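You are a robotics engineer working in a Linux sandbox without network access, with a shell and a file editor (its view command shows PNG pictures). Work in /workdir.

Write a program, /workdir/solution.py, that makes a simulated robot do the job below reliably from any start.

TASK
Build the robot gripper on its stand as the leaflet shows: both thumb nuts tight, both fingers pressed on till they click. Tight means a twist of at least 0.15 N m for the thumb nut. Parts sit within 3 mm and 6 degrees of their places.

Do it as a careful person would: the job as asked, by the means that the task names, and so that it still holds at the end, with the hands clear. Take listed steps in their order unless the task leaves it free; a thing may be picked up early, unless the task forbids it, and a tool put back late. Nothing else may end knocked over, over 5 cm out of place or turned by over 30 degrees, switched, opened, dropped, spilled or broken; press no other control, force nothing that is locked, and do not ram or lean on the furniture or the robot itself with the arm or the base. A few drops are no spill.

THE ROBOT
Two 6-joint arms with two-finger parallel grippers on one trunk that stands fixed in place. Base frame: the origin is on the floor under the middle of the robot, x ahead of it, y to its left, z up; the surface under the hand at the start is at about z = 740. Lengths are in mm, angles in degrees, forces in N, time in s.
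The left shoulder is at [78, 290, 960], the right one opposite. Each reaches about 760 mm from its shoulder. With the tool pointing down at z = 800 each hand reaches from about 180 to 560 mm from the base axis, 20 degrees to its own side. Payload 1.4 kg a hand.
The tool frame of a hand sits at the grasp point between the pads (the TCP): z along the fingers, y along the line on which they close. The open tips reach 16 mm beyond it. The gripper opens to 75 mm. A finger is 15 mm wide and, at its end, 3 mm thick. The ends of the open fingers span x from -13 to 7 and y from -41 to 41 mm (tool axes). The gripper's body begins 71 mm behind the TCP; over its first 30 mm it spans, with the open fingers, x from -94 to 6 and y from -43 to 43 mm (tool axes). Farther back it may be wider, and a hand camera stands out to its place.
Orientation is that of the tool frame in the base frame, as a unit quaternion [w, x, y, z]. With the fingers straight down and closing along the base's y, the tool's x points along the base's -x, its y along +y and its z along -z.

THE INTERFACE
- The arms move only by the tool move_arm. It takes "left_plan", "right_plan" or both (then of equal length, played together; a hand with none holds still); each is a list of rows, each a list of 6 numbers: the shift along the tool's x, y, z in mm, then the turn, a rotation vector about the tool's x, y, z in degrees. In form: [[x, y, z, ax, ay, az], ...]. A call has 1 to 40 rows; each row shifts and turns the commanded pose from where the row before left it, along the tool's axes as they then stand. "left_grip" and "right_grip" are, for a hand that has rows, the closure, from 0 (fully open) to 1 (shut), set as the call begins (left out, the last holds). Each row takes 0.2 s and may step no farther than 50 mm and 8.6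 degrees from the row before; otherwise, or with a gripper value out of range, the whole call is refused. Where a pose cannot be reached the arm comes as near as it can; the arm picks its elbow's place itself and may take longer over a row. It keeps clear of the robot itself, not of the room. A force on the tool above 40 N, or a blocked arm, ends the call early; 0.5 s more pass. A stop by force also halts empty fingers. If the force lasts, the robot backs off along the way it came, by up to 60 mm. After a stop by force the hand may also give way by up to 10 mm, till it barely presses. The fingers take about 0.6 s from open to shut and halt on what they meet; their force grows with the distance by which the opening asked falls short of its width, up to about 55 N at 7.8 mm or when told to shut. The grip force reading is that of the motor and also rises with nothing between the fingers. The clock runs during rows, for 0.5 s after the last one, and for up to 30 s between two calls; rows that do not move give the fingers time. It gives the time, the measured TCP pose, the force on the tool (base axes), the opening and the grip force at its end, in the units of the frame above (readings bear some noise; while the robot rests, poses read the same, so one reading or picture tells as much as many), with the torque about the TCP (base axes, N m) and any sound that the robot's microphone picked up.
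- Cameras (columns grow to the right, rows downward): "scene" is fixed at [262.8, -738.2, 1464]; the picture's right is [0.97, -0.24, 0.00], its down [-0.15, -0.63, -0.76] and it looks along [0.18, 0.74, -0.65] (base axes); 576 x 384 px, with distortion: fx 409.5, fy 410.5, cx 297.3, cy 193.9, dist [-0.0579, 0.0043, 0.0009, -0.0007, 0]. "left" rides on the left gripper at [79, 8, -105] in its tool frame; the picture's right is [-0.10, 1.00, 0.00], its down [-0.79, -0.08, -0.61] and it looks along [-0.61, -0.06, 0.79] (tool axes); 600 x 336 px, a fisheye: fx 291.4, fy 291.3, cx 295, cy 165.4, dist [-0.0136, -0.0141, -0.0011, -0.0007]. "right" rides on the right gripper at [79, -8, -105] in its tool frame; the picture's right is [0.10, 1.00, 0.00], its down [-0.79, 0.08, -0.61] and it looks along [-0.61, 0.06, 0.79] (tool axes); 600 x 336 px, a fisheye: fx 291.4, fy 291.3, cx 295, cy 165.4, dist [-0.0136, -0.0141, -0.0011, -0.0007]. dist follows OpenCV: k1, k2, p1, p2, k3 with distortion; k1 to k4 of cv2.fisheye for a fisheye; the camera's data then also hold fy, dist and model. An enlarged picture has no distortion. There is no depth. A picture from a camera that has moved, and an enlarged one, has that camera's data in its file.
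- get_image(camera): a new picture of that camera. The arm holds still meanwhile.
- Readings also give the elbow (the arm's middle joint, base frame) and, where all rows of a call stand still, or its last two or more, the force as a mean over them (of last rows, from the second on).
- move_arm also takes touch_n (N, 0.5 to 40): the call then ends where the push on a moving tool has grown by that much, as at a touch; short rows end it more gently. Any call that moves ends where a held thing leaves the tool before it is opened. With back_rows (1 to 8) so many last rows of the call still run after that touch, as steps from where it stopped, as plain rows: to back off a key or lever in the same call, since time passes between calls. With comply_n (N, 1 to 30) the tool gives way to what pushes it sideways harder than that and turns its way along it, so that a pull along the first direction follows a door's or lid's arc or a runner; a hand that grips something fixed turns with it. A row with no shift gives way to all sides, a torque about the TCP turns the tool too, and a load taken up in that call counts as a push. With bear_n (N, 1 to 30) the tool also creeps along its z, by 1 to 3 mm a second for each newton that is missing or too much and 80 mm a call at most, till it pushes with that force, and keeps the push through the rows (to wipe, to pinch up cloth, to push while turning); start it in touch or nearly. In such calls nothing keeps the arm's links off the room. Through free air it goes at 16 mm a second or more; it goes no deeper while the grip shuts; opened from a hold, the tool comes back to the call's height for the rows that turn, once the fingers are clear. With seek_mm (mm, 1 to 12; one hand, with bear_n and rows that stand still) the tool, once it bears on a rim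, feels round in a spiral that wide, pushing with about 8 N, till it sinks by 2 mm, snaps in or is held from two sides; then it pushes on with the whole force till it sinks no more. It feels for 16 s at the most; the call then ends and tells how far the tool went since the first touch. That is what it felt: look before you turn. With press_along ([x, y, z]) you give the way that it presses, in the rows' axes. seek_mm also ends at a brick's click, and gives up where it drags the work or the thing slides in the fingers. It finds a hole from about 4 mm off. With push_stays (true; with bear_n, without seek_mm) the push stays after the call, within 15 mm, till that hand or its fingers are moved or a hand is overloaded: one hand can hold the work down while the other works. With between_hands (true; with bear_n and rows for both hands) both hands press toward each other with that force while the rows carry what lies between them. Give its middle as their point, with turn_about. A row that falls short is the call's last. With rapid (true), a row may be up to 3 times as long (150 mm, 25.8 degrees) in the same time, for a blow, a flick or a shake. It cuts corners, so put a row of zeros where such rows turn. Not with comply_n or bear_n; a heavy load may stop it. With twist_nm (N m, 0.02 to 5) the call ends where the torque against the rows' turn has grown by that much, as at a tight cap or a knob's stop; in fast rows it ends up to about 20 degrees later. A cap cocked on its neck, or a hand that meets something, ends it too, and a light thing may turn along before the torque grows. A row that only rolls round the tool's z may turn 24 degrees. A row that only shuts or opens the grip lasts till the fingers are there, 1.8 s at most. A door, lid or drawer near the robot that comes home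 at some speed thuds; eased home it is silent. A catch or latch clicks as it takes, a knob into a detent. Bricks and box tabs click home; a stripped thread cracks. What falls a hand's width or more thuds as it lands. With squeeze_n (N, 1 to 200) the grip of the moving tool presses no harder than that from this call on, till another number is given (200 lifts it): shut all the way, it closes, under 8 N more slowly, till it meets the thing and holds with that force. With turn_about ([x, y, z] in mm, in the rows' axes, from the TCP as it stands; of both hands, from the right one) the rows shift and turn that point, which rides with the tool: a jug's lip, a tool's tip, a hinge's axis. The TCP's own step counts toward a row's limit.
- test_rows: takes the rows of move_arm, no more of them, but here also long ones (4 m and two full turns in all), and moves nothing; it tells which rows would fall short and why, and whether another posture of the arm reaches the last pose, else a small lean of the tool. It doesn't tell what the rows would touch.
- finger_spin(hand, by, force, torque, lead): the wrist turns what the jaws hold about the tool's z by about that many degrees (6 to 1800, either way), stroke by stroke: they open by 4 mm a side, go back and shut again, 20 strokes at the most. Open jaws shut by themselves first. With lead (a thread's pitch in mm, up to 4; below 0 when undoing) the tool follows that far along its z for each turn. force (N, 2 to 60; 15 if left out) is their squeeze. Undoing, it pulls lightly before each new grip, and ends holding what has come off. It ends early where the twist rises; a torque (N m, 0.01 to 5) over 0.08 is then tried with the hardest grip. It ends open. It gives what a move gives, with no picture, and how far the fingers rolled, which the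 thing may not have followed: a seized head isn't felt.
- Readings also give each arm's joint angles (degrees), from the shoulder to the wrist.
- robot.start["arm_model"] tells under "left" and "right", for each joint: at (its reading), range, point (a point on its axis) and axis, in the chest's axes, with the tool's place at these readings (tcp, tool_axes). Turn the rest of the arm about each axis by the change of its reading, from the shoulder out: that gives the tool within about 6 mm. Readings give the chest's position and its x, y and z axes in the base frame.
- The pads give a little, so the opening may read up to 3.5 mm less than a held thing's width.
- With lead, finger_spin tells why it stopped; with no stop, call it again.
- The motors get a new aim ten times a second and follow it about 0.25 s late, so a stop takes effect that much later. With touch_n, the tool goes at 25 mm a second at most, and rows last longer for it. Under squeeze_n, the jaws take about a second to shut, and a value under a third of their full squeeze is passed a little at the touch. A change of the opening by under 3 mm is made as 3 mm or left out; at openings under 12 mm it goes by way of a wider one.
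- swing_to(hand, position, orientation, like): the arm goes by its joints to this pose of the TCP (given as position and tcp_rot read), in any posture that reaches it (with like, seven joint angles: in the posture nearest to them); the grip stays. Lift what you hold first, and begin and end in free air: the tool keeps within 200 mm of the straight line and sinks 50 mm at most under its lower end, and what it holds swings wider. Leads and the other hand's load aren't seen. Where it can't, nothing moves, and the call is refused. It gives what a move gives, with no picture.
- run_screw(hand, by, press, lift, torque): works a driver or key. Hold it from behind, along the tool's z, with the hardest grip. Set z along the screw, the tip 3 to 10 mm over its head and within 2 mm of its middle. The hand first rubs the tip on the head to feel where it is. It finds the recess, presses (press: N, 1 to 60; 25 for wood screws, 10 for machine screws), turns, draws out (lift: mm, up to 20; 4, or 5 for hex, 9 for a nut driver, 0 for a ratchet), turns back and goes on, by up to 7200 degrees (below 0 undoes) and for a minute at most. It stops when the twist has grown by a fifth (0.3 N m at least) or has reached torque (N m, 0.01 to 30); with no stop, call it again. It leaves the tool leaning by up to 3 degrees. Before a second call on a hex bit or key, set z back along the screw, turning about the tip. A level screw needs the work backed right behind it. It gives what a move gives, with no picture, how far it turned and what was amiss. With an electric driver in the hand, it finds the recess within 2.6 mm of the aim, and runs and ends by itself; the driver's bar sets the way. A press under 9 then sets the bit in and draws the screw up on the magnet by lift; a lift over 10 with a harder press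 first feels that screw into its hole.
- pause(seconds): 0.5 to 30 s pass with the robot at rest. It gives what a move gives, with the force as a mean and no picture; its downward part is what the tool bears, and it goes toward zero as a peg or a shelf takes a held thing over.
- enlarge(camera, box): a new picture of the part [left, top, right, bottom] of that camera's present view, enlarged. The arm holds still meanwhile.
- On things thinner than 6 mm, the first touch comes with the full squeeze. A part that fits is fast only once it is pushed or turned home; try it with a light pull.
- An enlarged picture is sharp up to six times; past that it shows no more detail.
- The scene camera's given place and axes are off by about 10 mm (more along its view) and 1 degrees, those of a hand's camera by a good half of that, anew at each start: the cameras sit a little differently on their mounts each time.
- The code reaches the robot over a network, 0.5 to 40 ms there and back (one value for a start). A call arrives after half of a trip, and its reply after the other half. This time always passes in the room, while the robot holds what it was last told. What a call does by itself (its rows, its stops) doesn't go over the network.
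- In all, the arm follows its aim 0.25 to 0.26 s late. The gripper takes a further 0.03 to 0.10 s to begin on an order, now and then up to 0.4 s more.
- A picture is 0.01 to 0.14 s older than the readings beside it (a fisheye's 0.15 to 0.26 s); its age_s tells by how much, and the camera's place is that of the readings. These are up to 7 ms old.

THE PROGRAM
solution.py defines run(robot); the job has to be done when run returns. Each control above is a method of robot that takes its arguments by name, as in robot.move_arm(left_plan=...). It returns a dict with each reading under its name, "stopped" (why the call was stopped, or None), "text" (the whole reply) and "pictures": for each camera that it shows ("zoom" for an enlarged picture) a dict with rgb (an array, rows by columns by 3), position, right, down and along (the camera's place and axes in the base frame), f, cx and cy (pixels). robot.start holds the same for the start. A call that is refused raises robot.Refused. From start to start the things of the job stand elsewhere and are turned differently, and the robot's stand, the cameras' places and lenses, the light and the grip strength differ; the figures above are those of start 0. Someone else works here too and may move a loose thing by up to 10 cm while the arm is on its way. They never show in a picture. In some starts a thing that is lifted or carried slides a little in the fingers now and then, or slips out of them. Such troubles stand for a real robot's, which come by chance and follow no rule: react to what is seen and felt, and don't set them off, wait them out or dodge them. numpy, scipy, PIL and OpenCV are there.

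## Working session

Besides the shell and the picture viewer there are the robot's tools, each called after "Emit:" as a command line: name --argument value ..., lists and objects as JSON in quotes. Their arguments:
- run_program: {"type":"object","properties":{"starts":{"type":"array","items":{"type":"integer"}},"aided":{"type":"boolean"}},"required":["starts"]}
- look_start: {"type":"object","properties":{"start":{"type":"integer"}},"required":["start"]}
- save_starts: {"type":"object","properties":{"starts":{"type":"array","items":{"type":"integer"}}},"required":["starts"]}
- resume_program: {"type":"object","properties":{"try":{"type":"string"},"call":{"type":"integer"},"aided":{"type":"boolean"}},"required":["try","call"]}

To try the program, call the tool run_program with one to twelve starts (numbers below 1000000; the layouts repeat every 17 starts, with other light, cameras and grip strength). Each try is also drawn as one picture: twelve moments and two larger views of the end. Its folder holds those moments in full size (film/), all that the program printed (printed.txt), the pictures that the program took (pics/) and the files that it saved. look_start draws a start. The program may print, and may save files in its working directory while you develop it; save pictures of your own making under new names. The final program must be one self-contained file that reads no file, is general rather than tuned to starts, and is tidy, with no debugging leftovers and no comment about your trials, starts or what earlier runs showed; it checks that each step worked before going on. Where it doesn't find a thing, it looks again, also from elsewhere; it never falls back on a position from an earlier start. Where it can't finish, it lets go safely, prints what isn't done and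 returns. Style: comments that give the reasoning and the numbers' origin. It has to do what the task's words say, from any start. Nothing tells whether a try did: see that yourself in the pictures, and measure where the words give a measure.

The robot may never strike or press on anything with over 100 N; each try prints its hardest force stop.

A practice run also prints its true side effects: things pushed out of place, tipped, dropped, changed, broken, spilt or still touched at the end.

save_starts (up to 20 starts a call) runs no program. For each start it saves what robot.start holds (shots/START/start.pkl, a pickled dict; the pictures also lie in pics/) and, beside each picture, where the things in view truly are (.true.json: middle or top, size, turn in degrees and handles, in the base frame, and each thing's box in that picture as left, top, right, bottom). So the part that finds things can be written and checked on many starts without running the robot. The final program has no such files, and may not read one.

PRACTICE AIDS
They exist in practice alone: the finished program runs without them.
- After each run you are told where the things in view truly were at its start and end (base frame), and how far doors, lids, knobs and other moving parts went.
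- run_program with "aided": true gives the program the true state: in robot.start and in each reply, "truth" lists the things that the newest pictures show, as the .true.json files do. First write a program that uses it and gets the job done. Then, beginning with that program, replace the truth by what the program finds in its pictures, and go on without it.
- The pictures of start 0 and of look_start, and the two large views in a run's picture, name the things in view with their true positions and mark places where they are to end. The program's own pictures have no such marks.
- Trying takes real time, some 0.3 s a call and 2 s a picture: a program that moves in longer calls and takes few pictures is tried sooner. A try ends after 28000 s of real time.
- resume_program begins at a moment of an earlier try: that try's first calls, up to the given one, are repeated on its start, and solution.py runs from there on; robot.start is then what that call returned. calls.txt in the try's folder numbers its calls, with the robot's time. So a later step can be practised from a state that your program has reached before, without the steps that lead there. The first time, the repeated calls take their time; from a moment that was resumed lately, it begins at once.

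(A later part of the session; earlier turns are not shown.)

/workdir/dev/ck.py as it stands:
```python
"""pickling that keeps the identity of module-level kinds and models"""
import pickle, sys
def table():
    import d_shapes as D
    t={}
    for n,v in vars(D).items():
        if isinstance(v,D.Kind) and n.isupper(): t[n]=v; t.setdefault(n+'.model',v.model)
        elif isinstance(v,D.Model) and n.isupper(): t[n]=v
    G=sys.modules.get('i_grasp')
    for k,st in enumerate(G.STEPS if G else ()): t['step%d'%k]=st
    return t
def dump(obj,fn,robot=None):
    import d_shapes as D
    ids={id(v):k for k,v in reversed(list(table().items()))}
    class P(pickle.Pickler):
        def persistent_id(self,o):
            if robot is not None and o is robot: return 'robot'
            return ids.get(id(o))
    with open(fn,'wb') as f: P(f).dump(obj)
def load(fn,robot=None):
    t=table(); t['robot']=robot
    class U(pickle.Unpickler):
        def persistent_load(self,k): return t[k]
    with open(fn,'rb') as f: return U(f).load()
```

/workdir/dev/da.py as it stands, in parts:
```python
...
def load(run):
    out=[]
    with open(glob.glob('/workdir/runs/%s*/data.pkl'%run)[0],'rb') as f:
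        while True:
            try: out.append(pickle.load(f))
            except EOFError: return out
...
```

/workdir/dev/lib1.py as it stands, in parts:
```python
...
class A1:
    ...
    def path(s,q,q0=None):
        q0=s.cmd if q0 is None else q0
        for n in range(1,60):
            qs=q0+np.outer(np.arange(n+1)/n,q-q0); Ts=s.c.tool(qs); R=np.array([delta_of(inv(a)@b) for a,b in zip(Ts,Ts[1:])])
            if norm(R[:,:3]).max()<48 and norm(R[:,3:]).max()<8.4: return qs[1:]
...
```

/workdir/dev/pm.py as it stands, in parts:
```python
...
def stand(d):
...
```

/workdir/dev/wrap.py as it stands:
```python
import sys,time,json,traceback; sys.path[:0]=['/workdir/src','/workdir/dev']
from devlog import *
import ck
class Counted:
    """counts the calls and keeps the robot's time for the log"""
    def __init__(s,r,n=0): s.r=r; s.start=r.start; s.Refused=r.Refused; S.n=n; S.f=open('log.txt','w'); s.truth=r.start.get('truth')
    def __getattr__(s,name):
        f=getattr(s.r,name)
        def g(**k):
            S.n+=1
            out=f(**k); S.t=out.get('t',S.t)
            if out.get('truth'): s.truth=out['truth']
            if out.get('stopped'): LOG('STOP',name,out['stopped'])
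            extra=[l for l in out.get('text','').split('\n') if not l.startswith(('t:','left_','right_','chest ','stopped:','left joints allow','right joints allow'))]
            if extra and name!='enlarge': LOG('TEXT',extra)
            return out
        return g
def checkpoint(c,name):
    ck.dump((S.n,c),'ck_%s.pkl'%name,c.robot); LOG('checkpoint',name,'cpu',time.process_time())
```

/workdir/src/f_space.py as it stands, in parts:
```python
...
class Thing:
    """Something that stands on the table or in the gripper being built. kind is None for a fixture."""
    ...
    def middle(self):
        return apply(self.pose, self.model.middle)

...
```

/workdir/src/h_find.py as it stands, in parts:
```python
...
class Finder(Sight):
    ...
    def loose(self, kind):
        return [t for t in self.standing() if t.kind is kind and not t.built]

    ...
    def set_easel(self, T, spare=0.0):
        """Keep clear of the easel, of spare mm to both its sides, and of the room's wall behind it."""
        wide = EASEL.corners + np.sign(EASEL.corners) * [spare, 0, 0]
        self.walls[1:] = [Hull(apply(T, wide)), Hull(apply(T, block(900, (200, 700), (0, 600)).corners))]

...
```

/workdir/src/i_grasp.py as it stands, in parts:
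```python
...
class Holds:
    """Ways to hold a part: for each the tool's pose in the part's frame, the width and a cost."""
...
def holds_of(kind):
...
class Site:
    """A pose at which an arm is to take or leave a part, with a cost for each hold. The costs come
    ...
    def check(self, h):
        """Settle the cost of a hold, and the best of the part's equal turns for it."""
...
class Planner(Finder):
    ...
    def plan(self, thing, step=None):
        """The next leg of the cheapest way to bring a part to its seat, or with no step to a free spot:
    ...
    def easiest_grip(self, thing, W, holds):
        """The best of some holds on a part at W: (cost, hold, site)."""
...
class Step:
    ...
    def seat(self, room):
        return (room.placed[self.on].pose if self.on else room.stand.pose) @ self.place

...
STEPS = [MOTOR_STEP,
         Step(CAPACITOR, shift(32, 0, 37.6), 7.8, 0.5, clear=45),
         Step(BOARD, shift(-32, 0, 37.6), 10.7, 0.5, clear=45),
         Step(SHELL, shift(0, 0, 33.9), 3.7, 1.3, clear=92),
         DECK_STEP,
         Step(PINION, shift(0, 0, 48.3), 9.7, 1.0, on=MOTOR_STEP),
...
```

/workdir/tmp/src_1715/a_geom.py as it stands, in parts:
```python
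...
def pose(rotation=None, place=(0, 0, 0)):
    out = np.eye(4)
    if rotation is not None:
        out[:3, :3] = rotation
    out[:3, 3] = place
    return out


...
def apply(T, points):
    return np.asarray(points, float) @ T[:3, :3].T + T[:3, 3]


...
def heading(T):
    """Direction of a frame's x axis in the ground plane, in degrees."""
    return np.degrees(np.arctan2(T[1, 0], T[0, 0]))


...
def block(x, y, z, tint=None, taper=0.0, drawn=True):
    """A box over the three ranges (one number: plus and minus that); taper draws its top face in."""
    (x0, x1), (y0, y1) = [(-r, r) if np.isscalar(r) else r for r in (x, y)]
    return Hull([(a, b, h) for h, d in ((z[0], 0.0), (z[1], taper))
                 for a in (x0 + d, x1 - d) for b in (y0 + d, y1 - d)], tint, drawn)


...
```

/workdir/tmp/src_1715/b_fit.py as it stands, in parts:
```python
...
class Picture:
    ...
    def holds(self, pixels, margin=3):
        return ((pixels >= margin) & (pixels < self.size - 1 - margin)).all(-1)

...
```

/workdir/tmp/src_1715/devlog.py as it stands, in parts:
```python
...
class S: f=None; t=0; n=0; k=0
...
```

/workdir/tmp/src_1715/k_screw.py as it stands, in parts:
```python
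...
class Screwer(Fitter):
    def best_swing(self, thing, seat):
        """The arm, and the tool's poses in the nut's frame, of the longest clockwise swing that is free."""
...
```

```bash
cd /workdir/dev; ls ../tmp/synth_2_*; cat > why.py <<'E'
from wrap import *
from l_main import *
import io,devlog,time,glob
for f in sorted(glob.glob(sys.argv[1])):
    n,c=ck.load(f); c.arms[0].twin,c.arms[1].twin=c.arms[::-1]
    name=f.split('_')[-1][:-4]
    step=next(s for s in STEPS if s not in c.placed and name in s.kind.name)
    def tryplan(t):
        devlog.S.f=io.StringIO()
        try: c.plan(t,step); return devlog.S.f.getvalue().split('/')[1].split(' ',1)[1][:-1]
        except Halt: return None
    for t in c.loose(step.kind):
        if step.on and step.on not in c.placed: print(f,'early'); break
        if tryplan(t): continue
        print(f.split('/')[-1],t,'heading',round(heading(t.pose)),'stand',c.stand.pose[:2,3].round(),'rel',apply(inv(c.stand.pose),t.middle()).round(),'easel',(inv(c.stand.pose)@c.easel)[:2,3].round(),'built',len(c.placed))
        allt,walls=c.things,c.walls
        c.things=[x for x in allt if x.built or x is c.stand or x is t]; print('   no loose:',tryplan(t))
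        c.things=[x for x in allt if not x.built]; print('   no built:',tryplan(t))
        c.things=allt; c.walls=walls[:1]+[block((2000,2100),10,(0,10))]; print('   no easel:',tryplan(t)); c.walls=walls
        sys.stdout.flush()
E
timeout 550 python why.py '/workdir/tmp/synth_2_*.pkl'
```

```text
../tmp/synth_2_14_nut.pkl
../tmp/synth_2_26_finger.pkl
../tmp/synth_2_26_shell.pkl
../tmp/synth_2_2_finger.pkl
../tmp/synth_2_38_cover.pkl
../tmp/synth_2_38_deck.pkl
../tmp/synth_2_3_finger.pkl
../tmp/synth_2_3_nut.pkl
../tmp/synth_2_40_finger.pkl
../tmp/synth_2_41_deck.pkl
../tmp/synth_2_60_finger.pkl
../tmp/synth_2_77_finger.pkl
../tmp/synth_2_78_finger.pkl
synth_2_14_nut.pkl thumb nut@[609, -92, 749]/0.76 heading 3 stand [518. -55.] rel [37. 91.  7.] easel [ -5. 134.] built 9
   no loose: 6.20 [[r [609. -92.] 22 50 2.71] [r seat 22 50 3.03]]
   no built: 2.66 [[r [609. -92.] 22 40 1.50] [r seat 22 40 1.16]]
   no easel: None
synth_2_26_finger.pkl finger@[640, -173, 747]/0.81 heading 129 stand [506. -25.] rel [148. 135.   5.] easel [ 30. 206.] built 12
   no loose: None
   no built: 43.36 [[r [ 661. -199.] 36 42 15.35 skew 28.00] [r [ 488. -324.] 36 45 2.05] [r [ 488. -324.] 16 45 2.05] [r [ 460. -340.] 16 50 3.37] [r [ 460. -340.] 9 30 1.44] [r seat 9 30 0.44]]
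   no easel: None
synth_2_26_shell.pkl shell@[678, 473, 763]/0.86 heading 111 stand [506. -25.] rel [-498.  172.   21.] easel [ 30. 206.] built 3
   no loose: 14.67 [[l [678. 473.] 3 40 0.82] [l [440. 340.] 3 40 0.82] [l [440. 340.] 56 40 0.82] [l seat 56 40 1.21]]
   no built: None
   no easel: None
synth_2_2_finger.pkl finger@[686, 9, 747]/0.81 heading 24 stand [559.   4.] rel [ -5. 127.   5.] easel [ 30. 206.] built 11
   no loose: None
   no built: None
   no easel: None
synth_2_38_cover.pkl cover@[452, -424, 761]/0.72 heading 81 stand [563. -61.] rel [ 363. -110.   19.] easel [ 30. 206.] built 8
   no loose: None
   no built: None
   no easel: None
synth_2_38_deck.pkl deck@[293, -7, 748]/0.88 heading 45 stand [563. -61.] rel [ -53. -269.    6.] easel [ 30. 206.] built 4
   no loose: None
   no built: None
   no easel: None
synth_2_3_finger.pkl finger@[682, 117, 747]/0.76 heading 84 stand [545.   3.] rel [-114.  137.    5.] easel [-60. 206.] built 11
   no loose: None
   no built: None
   no easel: None
synth_2_3_nut.pkl thumb nut@[620, -9, 748]/0.87 heading -23 stand [545.   3.] rel [11. 74.  7.] easel [-60. 206.] built 9
   no loose: None
   no built: None
   no easel: None
synth_2_40_finger.pkl finger@[667, -13, 747]/0.82 heading -93 stand [510. -88.] rel [-75. 157.   5.] easel [ 30. 194.] built 11
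   no loose: None
   no built: 18.82 [[r [669.  19.] 16 46 13.21 skew 29.12] [r seat 16 50 3.42]]
   no easel: None
synth_2_41_deck.pkl deck@[497, 425, 748]/0.67 heading 24 stand [539. -78.] rel [-503.  -43.    6.] easel [ 30. 194.] built 4
   no loose: 11.45 [[l [497. 425.] 56 0 0.42] [l [320.   0.] 56 0 0.00] [r [320.   0.] 56 10 0.27] [r seat 56 10 3.76]]
   no built: None
   no easel: None
synth_2_60_finger.pkl finger@[677, -64, 747]/0.79 heading -58 stand [531. -19.] rel [ 45. 147.   5.] easel [ 50. 210.] built 11
   no loose: None
   no built: None
   no easel: None
synth_2_77_finger.pkl finger@[629, -60, 747]/0.76 heading -165 stand [497. -60.] rel [ -0. 132.   5.] easel [ 30. 206.] built 11
   no loose: None
   no built: None
   no easel: None
synth_2_78_finger.pkl finger@[661, 48, 747]/0.76 heading 90 stand [491.  53.] rel [  5. 170.   5.] easel [-60. 206.] built 12
   no loose: 31.07 [[l [661.  15.] 16 49 13.77 skew 21.54] [l [340. 340.] 16 50 2.82] [l [340. 340.] 16 30 1.44] [l seat 16 30 1.67]]
   no built: 20.78 [[l [661.  15.] 16 49 14.13 skew 29.12] [l seat 16 50 4.48]]
   no easel: None
```

```bash
cd /workdir; ls shots | head -30; python - <<'E'
import json,glob,numpy as np
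for s in range(17):
    things={}
    for f in glob.glob('shots/%d/**/*.true.json'%s,recursive=True):
        d=json.load(open(f))
        for t in (d if isinstance(d,list) else d.get('things',[])):
            things[(t.get('name'),tuple(t.get('middle',t.get('top',[0,0,0]))))]=t
    if s==0: print(list(things.values())[:3])
    st=[k for k in things if 'stand' in k[0]]
    if not st: print(s,'none'); continue
    x0,y0=st[0][1][:2]
    print(s,(x0,y0),things[st[0]].get('turn'),[(k[0].split()[-1],int(k[1][0]-x0),int(k[1][1]-y0)) for k in things if k[1][0]>x0+20 and abs(k[1][1]-y0)<200 and 'leaf' not in k[0]], [(k[0],k[1]) for k in things if 'leaf' in k[0]])
E
```

```text
0
1
10
11
12
13
14
15
16
2
3
4
5
6
7
8
9
[{'name': 'gear motor', 'centre': [417.0, 171.0, 769.0], 'size': [30.0, 30.0, 58.0], 'yaw': 158.0, 'tilt': 0, 'foot_top_z': [740.0, 798.0], 'box': [312, 110, 338, 144]}, {'name': 'driver board', 'centre': [565.0, 219.0, 764.0], 'size': [8.0, 34.0, 36.0], 'yaw': -102.0, 'tilt': 2, 'foot_top_z': [746.0, 782.0], 'box': [358, 192, 366, 218]}, {'name': 'capacitor', 'centre': [284.0, 62.0, 755.0], 'size': [16.0, 16.0, 30.0], 'yaw': 88.0, 'tilt': 0, 'foot_top_z': [740.0, 770.0], 'box': [211, 34, 230, 52]}]
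0 none
1 none
2 none
3 none
4 none
5 none
6 none
7 none
8 none
9 none
10 none
11 none
12 none
13 none
14 none
15 none
16 none
```

```bash
cd /workdir; python - <<'E'
import json,glob,numpy as np
for s in range(17):
    things={}
    for f in glob.glob('shots/%d/**/*.true.json'%s,recursive=True):
        d=json.load(open(f))
        for t in (d if isinstance(d,list) else d.get('things',[])):
            things[(t.get('name'),tuple(t.get('centre',[0,0,0])))]=t
    if s==0: print([k[0] for k in things])
    st=[k for k in things if 'stand' in k[0] or 'base' in k[0]]
    if not st: print(s,'none'); continue
    x0,y0=st[0][1][:2]
    print(s,(x0,y0),things[st[0]].get('yaw'),[(k[0].split()[-1],int(k[1][0]-x0),int(k[1][1]-y0)) for k in things if k[1][0]>x0+20 and abs(k[1][1]-y0)<200 and 'leaf' not in k[0]], [(int(k[1][0]-x0),int(k[1][1]-y0)) for k in things if 'leaf' in k[0]])
E
```

```text
['gear motor', 'driver board', 'capacitor', 'gripper shell', 'guide deck', 'brass pinion', 'slotted cover', 'toothed rack', 'finger pad', 'toothed rack', 'finger pad', 'camera mast', 'wrist camera', 'thumb nut', 'gripper finger', 'thumb nut']
0 none
1 none
2 none
3 none
4 none
5 none
6 none
7 none
8 none
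9 none
10 none
11 none
12 none
13 none
14 none
15 none
16 none
```

```bash
cd /workdir/dev; cat > /tmp/q.py <<'E'
import sys; sys.path[:0]=['/workdir/src','/workdir/dev']
from l_main import *
import ck,glob
best={}
for f in sorted(glob.glob('/workdir/runs/0[45]*/ck_found.pkl')):
    best[int(f.split('start')[1].split('/')[0])%17]=f
for k in sorted(best):
    n,c=ck.load(best[k])
    x0,y0=c.stand.pose[:2,3]
    print(k,(round(x0),round(y0)),round(heading(c.stand.pose)),'easel',(inv(c.stand.pose)@c.easel)[:2,3].round(),[(t.kind.name.split()[-1],*(t.middle()[:2]-[x0,y0]).round().astype(int).tolist()) for t in c.things if t.kind and t.middle()[0]>x0+20 and abs(t.middle()[1]-y0)<200])
E
python /tmp/q.py
```

```text
0 (516, 4) -90 easel [-35. 162.] [('mast', 39, 164), ('nut', 37, -127)]
1 (416, -95) -90 easel [ 30. 194.] [('nut', 65, 7), ('nut', 122, -14), ('mast', 40, 163), ('finger', 119, -152)]
2 (466, 55) -90 easel [ 10. 194.] [('board', 63, 136), ('mast', 90, 92), ('rack', 84, -36)]
3 (466, -45) -90 easel [ 55. 198.] [('board', 119, 172), ('mast', 117, 121), ('finger', 35, -94)]
4 (466, -45) -90 easel [-60. 206.] [('board', 49, 192), ('camera', 98, -98)]
5 (465, 56) -90 easel [ 30. 206.] [('board', 90, 150), ('mast', 115, 106), ('nut', 28, -123)]
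6 (466, 103) -90 easel [ 90. 198.] [('mast', 92, 199), ('motor', 34, 110), ('capacitor', 108, 22), ('pad', 87, -92)]
7 (565, -95) -90 easel [ 45. 174.] [('finger', 129, 81), ('finger', 77, -106)]
8 (416, -45) -90 easel [-60. 190.] [('board', 24, 192), ('mast', 26, 141), ('pinion', 120, 172), ('nut', 28, -92), ('capacitor', 90, 17), ('motor', 119, -128)]
9 (466, 54) -90 easel [ 45. 190.] [('board', 97, 141), ('mast', 88, 90), ('finger', 90, -48)]
10 (465, -46) -90 easel [ -0. 190.] [('mast', 86, 162), ('rack', 91, -17)]
11 (466, -45) -90 easel [ 30. 182.] [('motor', 134, 41), ('pinion', 84, 81), ('nut', 52, 15), ('finger', 68, -131), ('pad', 75, -56)]
12 (415, -94) -90 easel [ 50. 214.] [('mast', 131, 169), ('nut', 113, 107), ('pinion', 85, -28)]
13 (515, 5) -90 easel [ 30. 210.] [('nut', 111, 155), ('mast', 50, 164), ('finger', 124, -21)]
14 (465, 55) -90 easel [ 65. 186.] []
15 (516, -46) -90 easel [-25. 198.] [('finger', 89, -42)]
16 (466, -45) -90 easel [ -5. 134.] [('mast', 48, 138)]
```

```bash
cd /workdir; grep -h -A7 "plan.*skew" runs/0[45]*/log.txt | grep -E "plan|shut|in hand|HALT" | cut -c1-210 | head -60
```

```text
1070 1435.5 plan finger pad@[363, -330, 752]/0.87 27.58 [[r [ 363. -330.] 16 37 4.50 skew 10.00] [r [340. 267.] 16 50 4.17] [l [340. 267.] 16 40 3.52] [l seat 16 50 5.91]]
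1078 1450.4  shut 14.80 16.00 34.10
1080 1452.1  in hand 0.48 [ 0.49  0.48 -1.34 -0.78  1.54 -1.67] 14.80
 583  677.4 plan cover@[625, -336, 761]/0.81 9.63 [[r [ 625. -336.] 56 47 4.76 skew 12.81] [r seat 56 50 4.87]]
 812 1100.3 plan finger@[534, -175, 747]/0.84 14.86 [[r [ 566. -184.] 16 46 8.27 skew 12.81] [r seat 16 50 5.70]]
 818 1112.1  shut 15.10 16.00 30.20
 820 1113.8  in hand 0.77 [-3.8   0.61  1.32  2.84 -0.04 -1.94] 15.10
 820 1113.8 plan finger@[533, -176, 747]/0.84 17.08 [[r [340. 313.] 16 45 1.54] [r [340. 313.] 16 45 2.10] [r seat 16 50 5.55]]
 823 1127.7  in hand 0.75 [-0.3  -0.04  0.47 -0.24 -0.11  0.32] 15.10
  76  139.2 plan finger@[638, -15, 747]/0.73 10.40 [[r [634. -48.] 36 48 6.95 skew 20.00] [r [ 404. -292.] 36 45 1.99]]
  82  149.4  shut 39.10 36.00 32.50
  83  150.6 HALT the right hand missed the finger
  84  152.5 plan finger@[641, -15, 747]/0.73 13.36 [[r [637. -48.] 36 48 9.90 skew 20.00] [r [ 404. -292.] 36 45 1.99]]
  92  161.6  shut 38.80 36.00 32.70
  94  164.7 plan finger@[640, -14, 747]/0.73 14.89 [[r [635. -46.] 36 48 11.43 skew 20.00] [r [ 404. -292.] 36 45 1.99]]
 100  172.4  shut 39.10 36.00 33.30
 101  173.5 HALT the right hand missed the finger
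 102  175.4 plan finger@[639, -14, 747]/0.73 17.34 [[r [635. -47.] 36 48 13.89 skew 20.00] [r [ 404. -292.] 36 45 1.99]]
 110  184.6  shut 38.80 36.00 33.10
 112  187.7 plan finger@[639, -14, 747]/0.73 19.69 [[r [634. -46.] 36 48 16.24 skew 20.00] [r [ 404. -292.] 36 45 1.99]]
 118  195.4  shut 39.10 36.00 32.80
 119  196.5 HALT the right hand missed the finger
 120  198.5 plan finger@[639, -14, 747]/0.73 22.23 [[r [634. -46.] 36 48 18.77 skew 20.00] [r [ 404. -292.] 36 45 1.99]]
 126  206.4  shut 39.10 36.00 32.70
 127  207.5 HALT the right hand missed the finger
 128  209.4 plan finger@[639, -13, 747]/0.73 24.75 [[r [634. -45.] 36 48 21.30 skew 20.00] [r [ 404. -292.] 36 45 1.99]]
 134  217.2  shut 39.40 36.00 31.20
 135  218.4 HALT the right hand missed the finger
 136  220.3 plan finger@[639, -13, 747]/0.73 27.15 [[r [633. -45.] 36 48 23.70 skew 20.00] [r [ 404. -292.] 36 45 1.99]]
 144  229.2  shut 38.80 36.00 32.70
 146  232.2 plan finger@[639, -12, 747]/0.73 29.65 [[r [633. -44.] 36 48 26.20 skew 20.00] [r [ 404. -292.] 36 45 1.99]]
 158  245.8 plan finger@[639, -12, 747]/0.73 32.15 [[r [632. -45.] 36 48 28.70 skew 20.00] [r [ 404. -292.] 36 45 1.99]]
 164  253.6  shut 38.80 36.00 33.20
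 165  254.7 HALT the right hand missed the finger
 166  256.6 plan finger@[639, -11, 747]/0.73 34.65 [[r [631. -42.] 36 48 31.20 skew 20.00] [r [ 404. -292.] 36 45 1.99]]
 172  265.7  shut 39.10 36.00 32.40
 173  267.2 HALT the right hand missed the finger
 174  269.1 plan finger@[639, -10, 747]/0.73 36.63 [[r [631. -42.] 36 48 33.18 skew 10.00] [r [ 404. -292.] 36 45 1.99]]
 180  278.0  shut 35.60 36.00 32.80
 182  279.9  in hand 0.81 [ 1.53  0.08 -1.57 -0.35  0.93  0.19] 35.60
 182  279.9 plan finger@[640, -9, 747]/0.73 2.10 [[r [ 392. -304.] 36 49 2.10]]
 184  285.8  in hand 0.79 [-0.3   0.07  0.45 -0.3  -0.1  -0.05] 35.60
  72  131.3 plan finger@[605, -88, 747]/0.70 12.68 [[r [ 631. -107.] 16 23 6.10 skew 12.81] [r [ 244. -102.] 16 25 4.46]]
  78  143.1  shut 15.10 16.00 35.60
  80  144.8  in hand 0.80 [-0.91  0.6   0.48  4.76  0.01 -0.68] 15.10
  80  144.8 plan finger@[604, -86, 747]/0.70 2.38 [[r [ 244. -102.] 16 22 2.38]]
  82  153.9  in hand 0.72 [-0.02 -0.13  0.5  -1.85  0.09  0.34] 15.00
 402  513.6 plan cover@[600, -281, 760]/0.62 7.66 [[r [ 600. -281.] 56 28 4.73 skew 8.00] [r seat 56 30 2.93]]
 410  524.0  shut 55.90 56.00 30.60
 706  995.6 plan finger@[252, -350, 747]/0.94 24.15 [[r [ 220. -357.] 16 32 6.23 skew 20.00] [r [ 420. -320.] 16 60 6.50] [r [ 420. -320.] 16 10 1.10] [r seat 16 10 1.14]]
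 712 1008.7  shut 15.10 16.00 31.60
 714 1010.5  in hand 0.78 [ 1.59 -0.32  0.69 -1.3  -1.2  -0.47] 15.10 
 714 1010.5 plan finger@[255, -350, 747]/0.94 16.58 [[r [ 420. -320.] 16 62 7.33] [r [ 420. -320.] 16 10 1.10] [r seat 16 10 1.14]]
 717 1022.7  in hand 0.81 [-0.13  0.15  0.48 -0.45 -0.53 -0.14] 15.10 
 460  581.7 plan cover@[586, -418, 761]/0.84 6.49 [[r [ 586. -418.] 56 18 3.83 skew 8.00] [r seat 56 20 2.66]]
 403  504.4 plan cover@[625, -336, 761]/0.91 13.88 [[r [ 625. -336.] 56 41 8.36 skew 12.81] [r seat 56 40 3.97]]
 414  521.1 plan cover@[625, -336, 761]/0.91 16.48 [[r [ 625. -336.] 56 41 10.96 skew 12.81] [r seat 56 40 3.97]]
 421  526.8 HALT the cover is not where it was
 513  613.8 plan cover@[599, -281, 760]/0.84 8.75 [[r [ 599. -281.] 56 28 4.76 skew 8.00] [r seat 56 30 3.28]]
 911 1289.7 plan finger@[251, -351, 747]/0.81 24.82 [[r [ 219. -358.] 16 32 7.52 skew 20.00] [r [ 420. -320.] 16 60 5.75] [r [ 420. -320.] 9 10 1.05] [r seat 9 10 0.33]]
```

```bash
cd /workdir/dev; cat > why2.py <<'E'
from wrap import *
from l_main import *
import i_grasp
import io,devlog,time,glob
i_grasp.SKEWS=np.array(list(product((0, -8, 8, -16, 16), (0, -3.3, 3.3), (0, -10, 10, -20, 20, -28, 28,-36,36,-44,44))), float)
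for f in sorted(glob.glob(sys.argv[1])):
    n,c=ck.load(f); c.arms[0].twin,c.arms[1].twin=c.arms[::-1]
    name=f.split('_')[-1][:-4]
    step=next(s for s in STEPS if s not in c.placed and name in s.kind.name)
    def tryplan(t,step):
        devlog.S.f=io.StringIO()
        try: c.plan(t,step); return devlog.S.f.getvalue().split('/')[1].split(' ',1)[1][:-1]
        except Halt: return None
    t=max(c.loose(step.kind),key=lambda t:t.middle()[0])
    print(f.split('/')[-1],t,'heading',round(heading(t.pose)),'stand',c.stand.pose[:2,3].round())
    t0=time.time(); print('   all:',tryplan(t,step),round(time.time()-t0))
    allt=c.things
    c.things=[x for x in allt if not x.built]; print('   no built:',tryplan(t,None))
    c.things=[x for x in allt if x is t or x is c.stand]; print('   stand only:',tryplan(t,None))
    c.things=[x for x in allt if x is t]; print('   alone:',tryplan(t,None))
    sys.stdout.flush()
E
timeout 550 python why2.py '/workdir/tmp/synth_2_*_finger.pkl'
```

```text
synth_2_26_finger.pkl finger@[640, -173, 747]/0.81 heading 129 stand [506. -25.]
   all: 33.29 [[r [ 661. -199.] 16 35 15.05 skew 44.00] [r [ 460. -340.] 16 60 3.99] [r [ 460. -340.] 9 30 1.44] [r seat 9 30 0.44]] 1
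   no built: 18.86 [[r [ 661. -199.] 36 42 15.35 skew 28.00] [r [ 488. -324.] 36 45 2.05]]
   stand only: 18.82 [[r [ 661. -199.] 36 42 15.31 skew 28.00] [r [ 453. -340.] 36 45 2.05]]
   alone: 10.31 [[r [ 661. -199.] 16 45 6.07 skew 20.00] [r [ 436. -252.] 16 45 2.05]]
synth_2_2_finger.pkl finger@[686, 9, 747]/0.81 heading 24 stand [559.   4.]
   all: None 1
   no built: None
   stand only: None
   alone: 32.97 [[l [656.  -5.] 36 48 29.56 skew 44.00] [l [ 356. -102.] 36 45 1.95]]
synth_2_3_finger.pkl finger@[682, 117, 747]/0.76 heading 84 stand [545.   3.]
   all: 34.94 [[l [679.  84.] 16 49 16.54 skew 36.88] [l [320. 190.] 16 50 2.82] [l [320. 190.] 16 30 2.22] [l seat 16 30 4.18]] 1
   no built: 20.92 [[l [679.  84.] 16 49 16.54 skew 36.88] [l [ 304. -158.] 16 45 2.19]]
   stand only: 20.92 [[l [679.  84.] 16 49 16.54 skew 36.88] [l [ 304. -158.] 16 45 2.19]]
   alone: 20.92 [[l [679.  84.] 16 49 16.54 skew 36.88] [l [ 344. -158.] 16 45 2.19]]
synth_2_40_finger.pkl finger@[667, -13, 747]/0.82 heading -93 stand [510. -88.]
   all: None 1
   no built: 17.60 [[r [669.  19.] 16 46 13.21 skew 29.12] [r [320.  33.] 16 45 2.21]]
   stand only: 17.60 [[r [669.  19.] 16 46 13.21 skew 29.12] [r [320. -97.] 16 45 2.21]]
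   alone: 15.93 [[r [669.  19.] 16 49 11.54 skew 21.54] [r [ 396. -252.] 16 45 2.21]]
synth_2_60_finger.pkl finger@[677, -64, 747]/0.79 heading -58 stand [531. -19.]
   all: None 1
   no built: None
   stand only: None
   alone: 16.75 [[r [660. -36.] 16 49 12.47 skew 29.12] [r [ 324. -252.] 16 45 2.10]]
synth_2_77_finger.pkl finger@[629, -60, 747]/0.76 heading -165 stand [497. -60.]
   all: None 2
   no built: 25.67 [[r [661. -52.] 16 49 21.43 skew 44.72] [r [ 356. -368.] 16 45 2.05]]
   stand only: 25.67 [[r [661. -52.] 16 49 21.43 skew 44.72] [r [ 356. -368.] 16 45 2.05]]
   alone: 4.99 [[r [661. -52.] 16 45 2.05] [r [ 356. -308.] 16 45 2.05]]
synth_2_78_finger.pkl finger@[661, 48, 747]/0.76 heading 90 stand [491.  53.]
   all: 29.97 [[l [661.  15.] 16 49 14.85 skew 36.00] [l [340. 340.] 16 50 2.82] [l [340. 340.] 16 30 1.44] [l seat 16 30 1.67]] 1
   no built: 18.50 [[l [661.  15.] 16 49 14.13 skew 29.12] [l [ 356. -308.] 16 45 2.19]]
   stand only: 18.50 [[l [661.  15.] 16 49 14.13 skew 29.12] [l [ 340. -313.] 16 45 2.19]]
   alone: 18.50 [[l [661.  15.] 16 49 14.13 skew 29.12] [l [ 324. -158.] 16 45 2.19]]
```

```bash
cd /workdir/dev; cat > seats.py <<'E'
from wrap import *
from l_main import *
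import io,devlog,time
for run in ('114','120'):
  for xy in [(565,-95),(565,-45),(565,55),(565,105),(565,5),(515,105),(415,5),(365,-45),(365,-145),(415,105),(465,-145),(615,-145)]:
    n,c=ck.load('/workdir/runs/050_start%s/ck_found.pkl'%run); c.__class__=Builder; c.shunned=[]; c.placed={}; c.arms[0].twin,c.arms[1].twin=c.arms[::-1]
    was=c.stand.pose.copy(); c.stand.pose[:2,3]=xy; c.easel=c.stand.pose@inv(was)@c.easel; c.set_easel(c.easel,5)
    c.things=[c.stand]; out=[]
    for step in STEPS:
        t=Thing(step.kind,step.seat(c)); holds=holds_of(t.kind); best=np.inf
        for arm in c.arms:
            site=Site(c,arm,t,holds,t.pose,0.,step)
            for h in np.argsort(site.costs+holds.costs):
                if site.costs[h]+holds.costs[h]>=best: break
                site.check(h); best=min(best,site.costs[h]+holds.costs[h])
        out.append('%s %.0f'%(t.kind.name[:4],best))
        t.built=True; c.placed[step]=t; c.things.append(t)
        if step.thread:
            try: out.append('sw%d'%(6*len(c.best_swing(t,t.pose)[1])))
            except Halt: out.append('swFAIL')
    for st in PAD_STEPS:
        out.append('flank %.0f'%c.easiest_grip(c.placed[st],c.placed[st].pose,Holds([hold for hold in holds_of(PAD).found if abs(hold[0][1, 1]) > 0.9]))[0])
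    print(run,xy,', '.join(out),flush=True)
E
timeout 550 python seats.py
```

```text
114 (565, -95) moto 0, capa 2, driv 4, shel 2, deck 3, pini 1, rack 2, rack 2, cove 3, thum 0, sw132, thum 0, sw150, fing 1, fing 1, fing 2, fing 2, mast 1, came 0, flank 11, flank 4
114 (565, -45) moto 0, capa 4, driv 4, shel 5, deck 5, pini 1, rack 3, rack 2, cove 4, thum 1, sw108, thum 0, sw144, fing 2, fing 1, fing 3, fing 2, mast 1, came 0, flank 11, flank 4
114 (565, 55) moto 0, capa 7, driv 3, shel 4, deck 4, pini 2, rack 3, rack 4, cove 3, thum 0, sw132, thum 0, sw120, fing 1, fing 2, fing 3, fing 3, mast 1, came 0, flank 4, flank 8
114 (565, 105) moto 0, capa 10, driv 3, shel 4, deck 4, pini 2, rack 2, rack 2, cove 3, thum 0, sw144, thum 0, sw120, fing 1, fing 1, fing 2, fing 3, mast 1, came 0, flank 18, flank 11
114 (565, 5) moto 0, capa 7, driv 4, shel 6, deck 5, pini 2, rack 3, rack 4, cove 5, thum 0, sw126, thum 0, sw132, fing 2, fing 2, fing 3, fing 3, mast 1, came 0, flank 5, flank 7
114 (515, 105) moto 0, capa 7, driv 1, shel 0, deck 2, pini 1, rack 1, rack 2, cove 3, thum 0, sw192, thum 0, sw138, fing 1, fing 1, fing 2, fing 2, mast 1, came 0, flank 4, flank 4
114 (415, 5) moto 0, capa 3, driv 1, shel 0, deck 1, pini 1, rack 1, rack 1, cove 3, thum 0, sw240, thum 0, sw240, fing 0, fing 0, fing 2, fing 2, mast 3, came 0, flank 3, flank 3
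114 (365, -45) moto 0, capa 3, driv 1, shel 0, deck 1, pini 1, rack 1, rack 1, cove 3, thum 0, sw240, thum 0, sw240, fing 0, fing 0, fing 2, fing 2, mast 3, came 1, flank 2, flank 2
114 (365, -145) moto 0, capa 2, driv 1, shel 0, deck 1, pini 1, rack 1, rack 1, cove 3, thum 0, sw240, thum 0, sw240, fing 0, fing 0, fing 2, fing 2, mast 3, came 1, flank 2, flank 2
114 (415, 105) moto 0, capa 1, driv 2, shel 0, deck 1, pini 1, rack 1, rack 1, cove 3, thum 0, sw240, thum 0, sw234, fing 0, fing 0, fing 2, fing 2, mast 3, came 0, flank 3, flank 3
114 (465, -145) moto 0, capa 1, driv 1, shel 0, deck 1, pini 1, rack 1, rack 1, cove 3, thum 0, sw240, thum 0, sw240, fing 0, fing 0, fing 2, fing 2, mast 1, came 0, flank 3, flank 3
114 (615, -145) moto 0, capa inf, driv 4, shel inf, deck inf, pini 2, rack 3, rack 2, cove inf, thum 1, sw108, thum 0, sw132, fing 2, fing 1, fing 3, fing 3, mast 1, came 0, flank inf, flank inf
120 (565, -95) moto 0, capa 5, driv 4, shel 5, deck 4, pini 1, rack 3, rack 2, cove 4, thum 0, sw120, thum 0, sw144, fing 1, fing 1, fing 3, fing 2, mast 2, came 0, flank 13, flank 26
120 (565, -45) moto 0, capa 5, driv 4, shel 5, deck 4, pini 2, rack 3, rack 3, cove 4, thum 1, sw102, thum 0, sw132, fing 3, fing 1, fing 3, fing 3, mast 1, came 0, flank 11, flank 4
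120 (565, 55) moto 0, capa 8, driv 3, shel 4, deck 7, pini 2, rack 3, rack 4, cove 3, thum 0, sw126, thum 1, sw102, fing 2, fing 2, fing 3, fing 3, mast 1, came 0, flank 7, flank 12
120 (565, 105) moto 0, capa 13, driv 4, shel 6, deck 6, pini 2, rack 3, rack 4, cove 3, thum 0, sw138, thum 1, sw114, fing 1, fing 2, fing 2, fing 3, mast 1, came 0, flank 26, flank 12
120 (565, 5) moto 1, capa 5, driv 4, shel 7, deck 6, pini 2, rack 3, rack 4, cove 6, thum 0, sw126, thum 0, sw126, fing 2, fing 3, fing 3, fing 3, mast 1, came 0, flank 7, flank 5
120 (515, 105) moto 0, capa 8, driv 1, shel 1, deck 2, pini 1, rack 1, rack 2, cove 3, thum 0, sw168, thum 0, sw138, fing 1, fing 1, fing 2, fing 2, mast 1, came 0, flank 5, flank 8
120 (415, 5) moto 0, capa 3, driv 2, shel 0, deck 2, pini 1, rack 1, rack 1, cove 3, thum 0, sw234, thum 0, sw240, fing 0, fing 0, fing 2, fing 2, mast 3, came 0, flank 3, flank 3
120 (365, -45) moto 0, capa 3, driv 1, shel 0, deck 1, pini 1, rack 1, rack 1, cove 3, thum 0, sw240, thum 0, sw240, fing 0, fing 0, fing 2, fing 2, mast 3, came 2, flank 3, flank 3
120 (365, -145) moto 0, capa 1, driv 1, shel 0, deck 1, pini 1, rack 1, rack 1, cove 3, thum 0, sw240, thum 0, sw240, fing 0, fing 0, fing 2, fing 2, mast 2, came 2, flank 2, flank 2
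120 (415, 105) moto 0, capa 1, driv 2, shel 0, deck 1, pini 1, rack 1, rack 1, cove 3, thum 0, sw240, thum 0, sw234, fing 0, fing 0, fing 2, fing 2, mast 3, came 0, flank 3, flank 3
120 (465, -145) moto 0, capa 1, driv 1, shel 0, deck 1, pini 1, rack 1, rack 1, cove 3, thum 0, sw228, thum 0, sw234, fing 0, fing 0, fing 2, fing 2, mast 1, came 0, flank 4, flank 3
120 (615, -145) moto 0, capa inf, driv 4, shel inf, deck inf, pini 2, rack 3, rack 4, cove inf, thum 2, sw96, thum 0, sw120, fing 3, fing 3, fing 3, fing 3, mast 2, came 0, flank inf, flank inf
```

```bash
cd /workdir/dev; cat > seats2.py <<'E'
from wrap import *
from l_main import *
import io,devlog,time,glob
for f in sorted(glob.glob('/workdir/runs/05*/ck_found.pkl')):
  out=[]
  for xy in [(565,-95),(565,-45),(565,5)]:
    n,c=ck.load(f); c.__class__=Builder; c.shunned=[]; c.placed={}; c.arms[0].twin,c.arms[1].twin=c.arms[::-1]
    was=c.stand.pose.copy(); c.stand.pose[:2,3]=xy; c.easel=c.stand.pose@inv(was)@c.easel; c.set_easel(c.easel,5)
    c.things=[c.stand]; out.append('|')
    for step in STEPS:
        t=Thing(step.kind,step.seat(c)); holds=holds_of(t.kind); best=np.inf
        if t.kind in (CAPACITOR,SHELL,DECK,COVER,BOARD):
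          for arm in c.arms:
            site=Site(c,arm,t,holds,t.pose,0.,step)
            for h in np.argsort(site.costs+holds.costs):
                if site.costs[h]+holds.costs[h]>=best: break
                site.check(h); best=min(best,site.costs[h]+holds.costs[h])
          out.append('%s %3.0f'%(t.kind.name[:2],best))
        t.built=True; c.placed[step]=t; c.things.append(t)
    for st in PAD_STEPS:
        out.append('f %3.0f'%c.easiest_grip(c.placed[st],c.placed[st].pose,Holds([hold for hold in holds_of(PAD).found if abs(hold[0][1, 1]) > 0.9]))[0])
  print(f.split('/')[-2],' '.join(out),c.arms[1].errors[3:6].round(1),flush=True)
E
timeout 570 python seats2.py
```

```text
050_start114 | ca   2 dr   4 sh   2 de   3 co   3 f  11 f   4 | ca   4 dr   4 sh   5 de   5 co   4 f  11 f   4 | ca   7 dr   4 sh   6 de   5 co   5 f   5 f   7 [ 3.8  1.2 -3.5]
050_start116 | ca   4 dr   4 sh   4 de   4 co   3 f  11 f   6 | ca   4 dr   4 sh   4 de   4 co   3 f  11 f   4 | ca   5 dr   4 sh   6 de   5 co   5 f   5 f   5 [0.3 1.1 3. ]
050_start118 | ca   4 dr   4 sh   4 de   6 co   3 f  11 f  22 | ca   4 dr   4 sh   4 de   7 co   3 f   9 f   5 | ca   5 dr   4 sh   6 de   6 co   5 f   7 f   6 [-3.4 -0.   2.4]
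050_start119 | ca   4 dr   4 sh   4 de   4 co   3 f  10 f  22 | ca   4 dr   4 sh   4 de   4 co   4 f   7 f   4 | ca   5 dr   4 sh   9 de   5 co   4 f   6 f   6 [-1.7 -0.7  0.3]
050_start120 | ca   5 dr   4 sh   5 de   4 co   4 f  13 f  26 | ca   5 dr   4 sh   5 de   4 co   4 f  11 f   4 | ca   5 dr   4 sh   7 de   6 co   6 f   7 f   5 [-0.9  2.3  1.3]
050_start123 | ca   3 dr   4 sh   4 de   4 co   3 f  12 f   5 | ca   4 dr   4 sh   4 de   4 co   4 f  11 f   4 | ca   5 dr   4 sh   6 de   5 co   5 f   5 f   5 [2.8 0.6 1.1]
050_start124 | ca  19 dr   4 sh  14 de  11 co inf f  10 f  23 | ca   6 dr   4 sh   6 de   7 co   7 f   6 f  21 | ca   7 dr   3 sh   5 de   4 co   3 f   4 f  13 [-5.9 -0.4 -2.5]
050_start126 | ca   4 dr   4 sh   4 de   4 co   3 f  10 f   6 | ca   4 dr   4 sh   4 de   4 co   4 f   7 f   4 | ca   5 dr   4 sh   6 de   5 co   4 f   5 f   6 [ 0.4 -0.5  0.3]
051_start121 | ca   5 dr   4 sh   5 de   4 co   4 f  11 f  27 | ca   5 dr   4 sh   5 de   5 co   4 f  11 f   4 | ca   6 dr   4 sh   6 de   6 co   5 f   5 f   6 [-2.2 -1.8  0.3]
051_start122 | ca   4 dr   4 sh   4 de   4 co   3 f  14 f   6 | ca   4 dr   4 sh   4 de   5 co   4 f  11 f   4 | ca   6 dr   4 sh   6 de   7 co   5 f   6 f   7 [ 0.6  2.2 -2.4]
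051_start125 | ca   4 dr   4 sh   4 de   4 co   3 f   8 f   5 | ca   4 dr   4 sh   4 de   4 co   3 f   7 f   4 | ca   5 dr   3 sh   6 de   4 co   4 f   5 f   5 [ 0.5 -1.3  1.8]
051_start127 | ca   4 dr   4 sh   4 de   4 co   3 f  11 f   6 | ca   4 dr   4 sh   4 de   4 co   3 f   8 f   4 | ca   5 dr   4 sh   6 de   6 co   5 f   5 f   5 [ 0.1 -0.3  1.9]
051_start128 | ca   5 dr   4 sh   4 de   4 co   3 f  10 f  22 | ca   5 dr   4 sh   4 de   5 co   3 f   7 f   4 | ca   5 dr   4 sh   6 de   5 co   4 f   5 f   5 [-1.9 -0.6  4. ]
051_start129 | ca   4 dr   4 sh   4 de   4 co   3 f  11 f   6 | ca   4 dr   4 sh   4 de   4 co   3 f   8 f   4 | ca   4 dr   4 sh   6 de   5 co   4 f   5 f   5 [-0.4 -1.5  4.1]
051_start130 | ca   4 dr   4 sh   4 de   4 co   3 f  10 f   8 | ca   4 dr   4 sh   4 de   4 co   3 f   8 f   4 | ca   5 dr   4 sh   6 de   5 co   5 f   5 f   5 [-0.3  1.7  1.3]
051_start132 | ca   5 dr   4 sh   4 de   5 co   3 f  10 f  23 | ca   5 dr   4 sh   5 de   5 co   4 f   7 f   5 | ca   6 dr   4 sh   5 de   5 co   4 f   5 f   6 [-2.5  0.3 -2.4]
051_start136 | ca   4 dr   4 sh   4 de   4 co   3 f  11 f  21 | ca   4 dr   4 sh   4 de   4 co   3 f   8 f   4 | ca   5 dr   4 sh   9 de   6 co   5 f   6 f   6 [-1.6 -0.5  0.2]
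051_start143 | ca   5 dr   4 sh   4 de   4 co   3 f  10 f   6 | ca   5 dr   4 sh   5 de   5 co   4 f   7 f   4 | ca   6 dr   4 sh   6 de   5 co   4 f   5 f   6 [ 0.4 -0.5 -0.2]
052_start119 | ca   4 dr   4 sh   4 de   4 co   3 f  10 f  21 | ca   4 dr   4 sh   4 de   4 co   4 f   7 f   4 | ca   5 dr   4 sh   9 de   5 co   4 f   6 f   6 [-1.7 -0.7  0.3]
052_start123 | ca   3 dr   4 sh   4 de   4 co   3 f  12 f   5 | ca   4 dr   4 sh   4 de   4 co   4 f  11 f   4 | ca   5 dr   4 sh   6 de   5 co   5 f   5 f   5 [2.8 0.6 1.1]
052_start124 | ca  19 dr   4 sh  14 de  11 co inf f  10 f  23 | ca   6 dr   4 sh   6 de   7 co   7 f   6 f  21 | ca   7 dr   3 sh   4 de   4 co   3 f   4 f  13 [-5.9 -0.3 -3.1]
052_start126 | ca   4 dr   4 sh   4 de   4 co   3 f  10 f   6 | ca   4 dr   4 sh   4 de   4 co   4 f   7 f   4 | ca   5 dr   4 sh   6 de   5 co   4 f   5 f   6 [ 0.4 -0.5  0.2]
052_start127 | ca   4 dr   4 sh   4 de   4 co   3 f  11 f   6 | ca   4 dr   4 sh   4 de   4 co   3 f   8 f   4 | ca   5 dr   4 sh   6 de   6 co   5 f   5 f   5 [ 0.1 -0.3  1.8]
052_start129 | ca   4 dr   4 sh   4 de   4 co   3 f  11 f   6 | ca   4 dr   4 sh   4 de   4 co   3 f   8 f   4 | ca   4 dr   4 sh   6 de   5 co   4 f   5 f   5 [-0.6 -1.6  4. ]
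052_start131 | ca   2 dr   4 sh   3 de   3 co   3 f   9 f   4 | ca   4 dr   4 sh   5 de   4 co   4 f  11 f   4 | ca   6 dr   4 sh   6 de   5 co   4 f   5 f   6 [ 4.   1.3 -3.1]
052_start133 | ca   4 dr   4 sh   4 de   4 co   3 f  11 f   6 | ca   4 dr   4 sh   4 de   4 co   3 f  11 f   4 | ca   5 dr   4 sh   6 de   5 co   5 f   5 f   5 [0.6 1.1 3.3]
```

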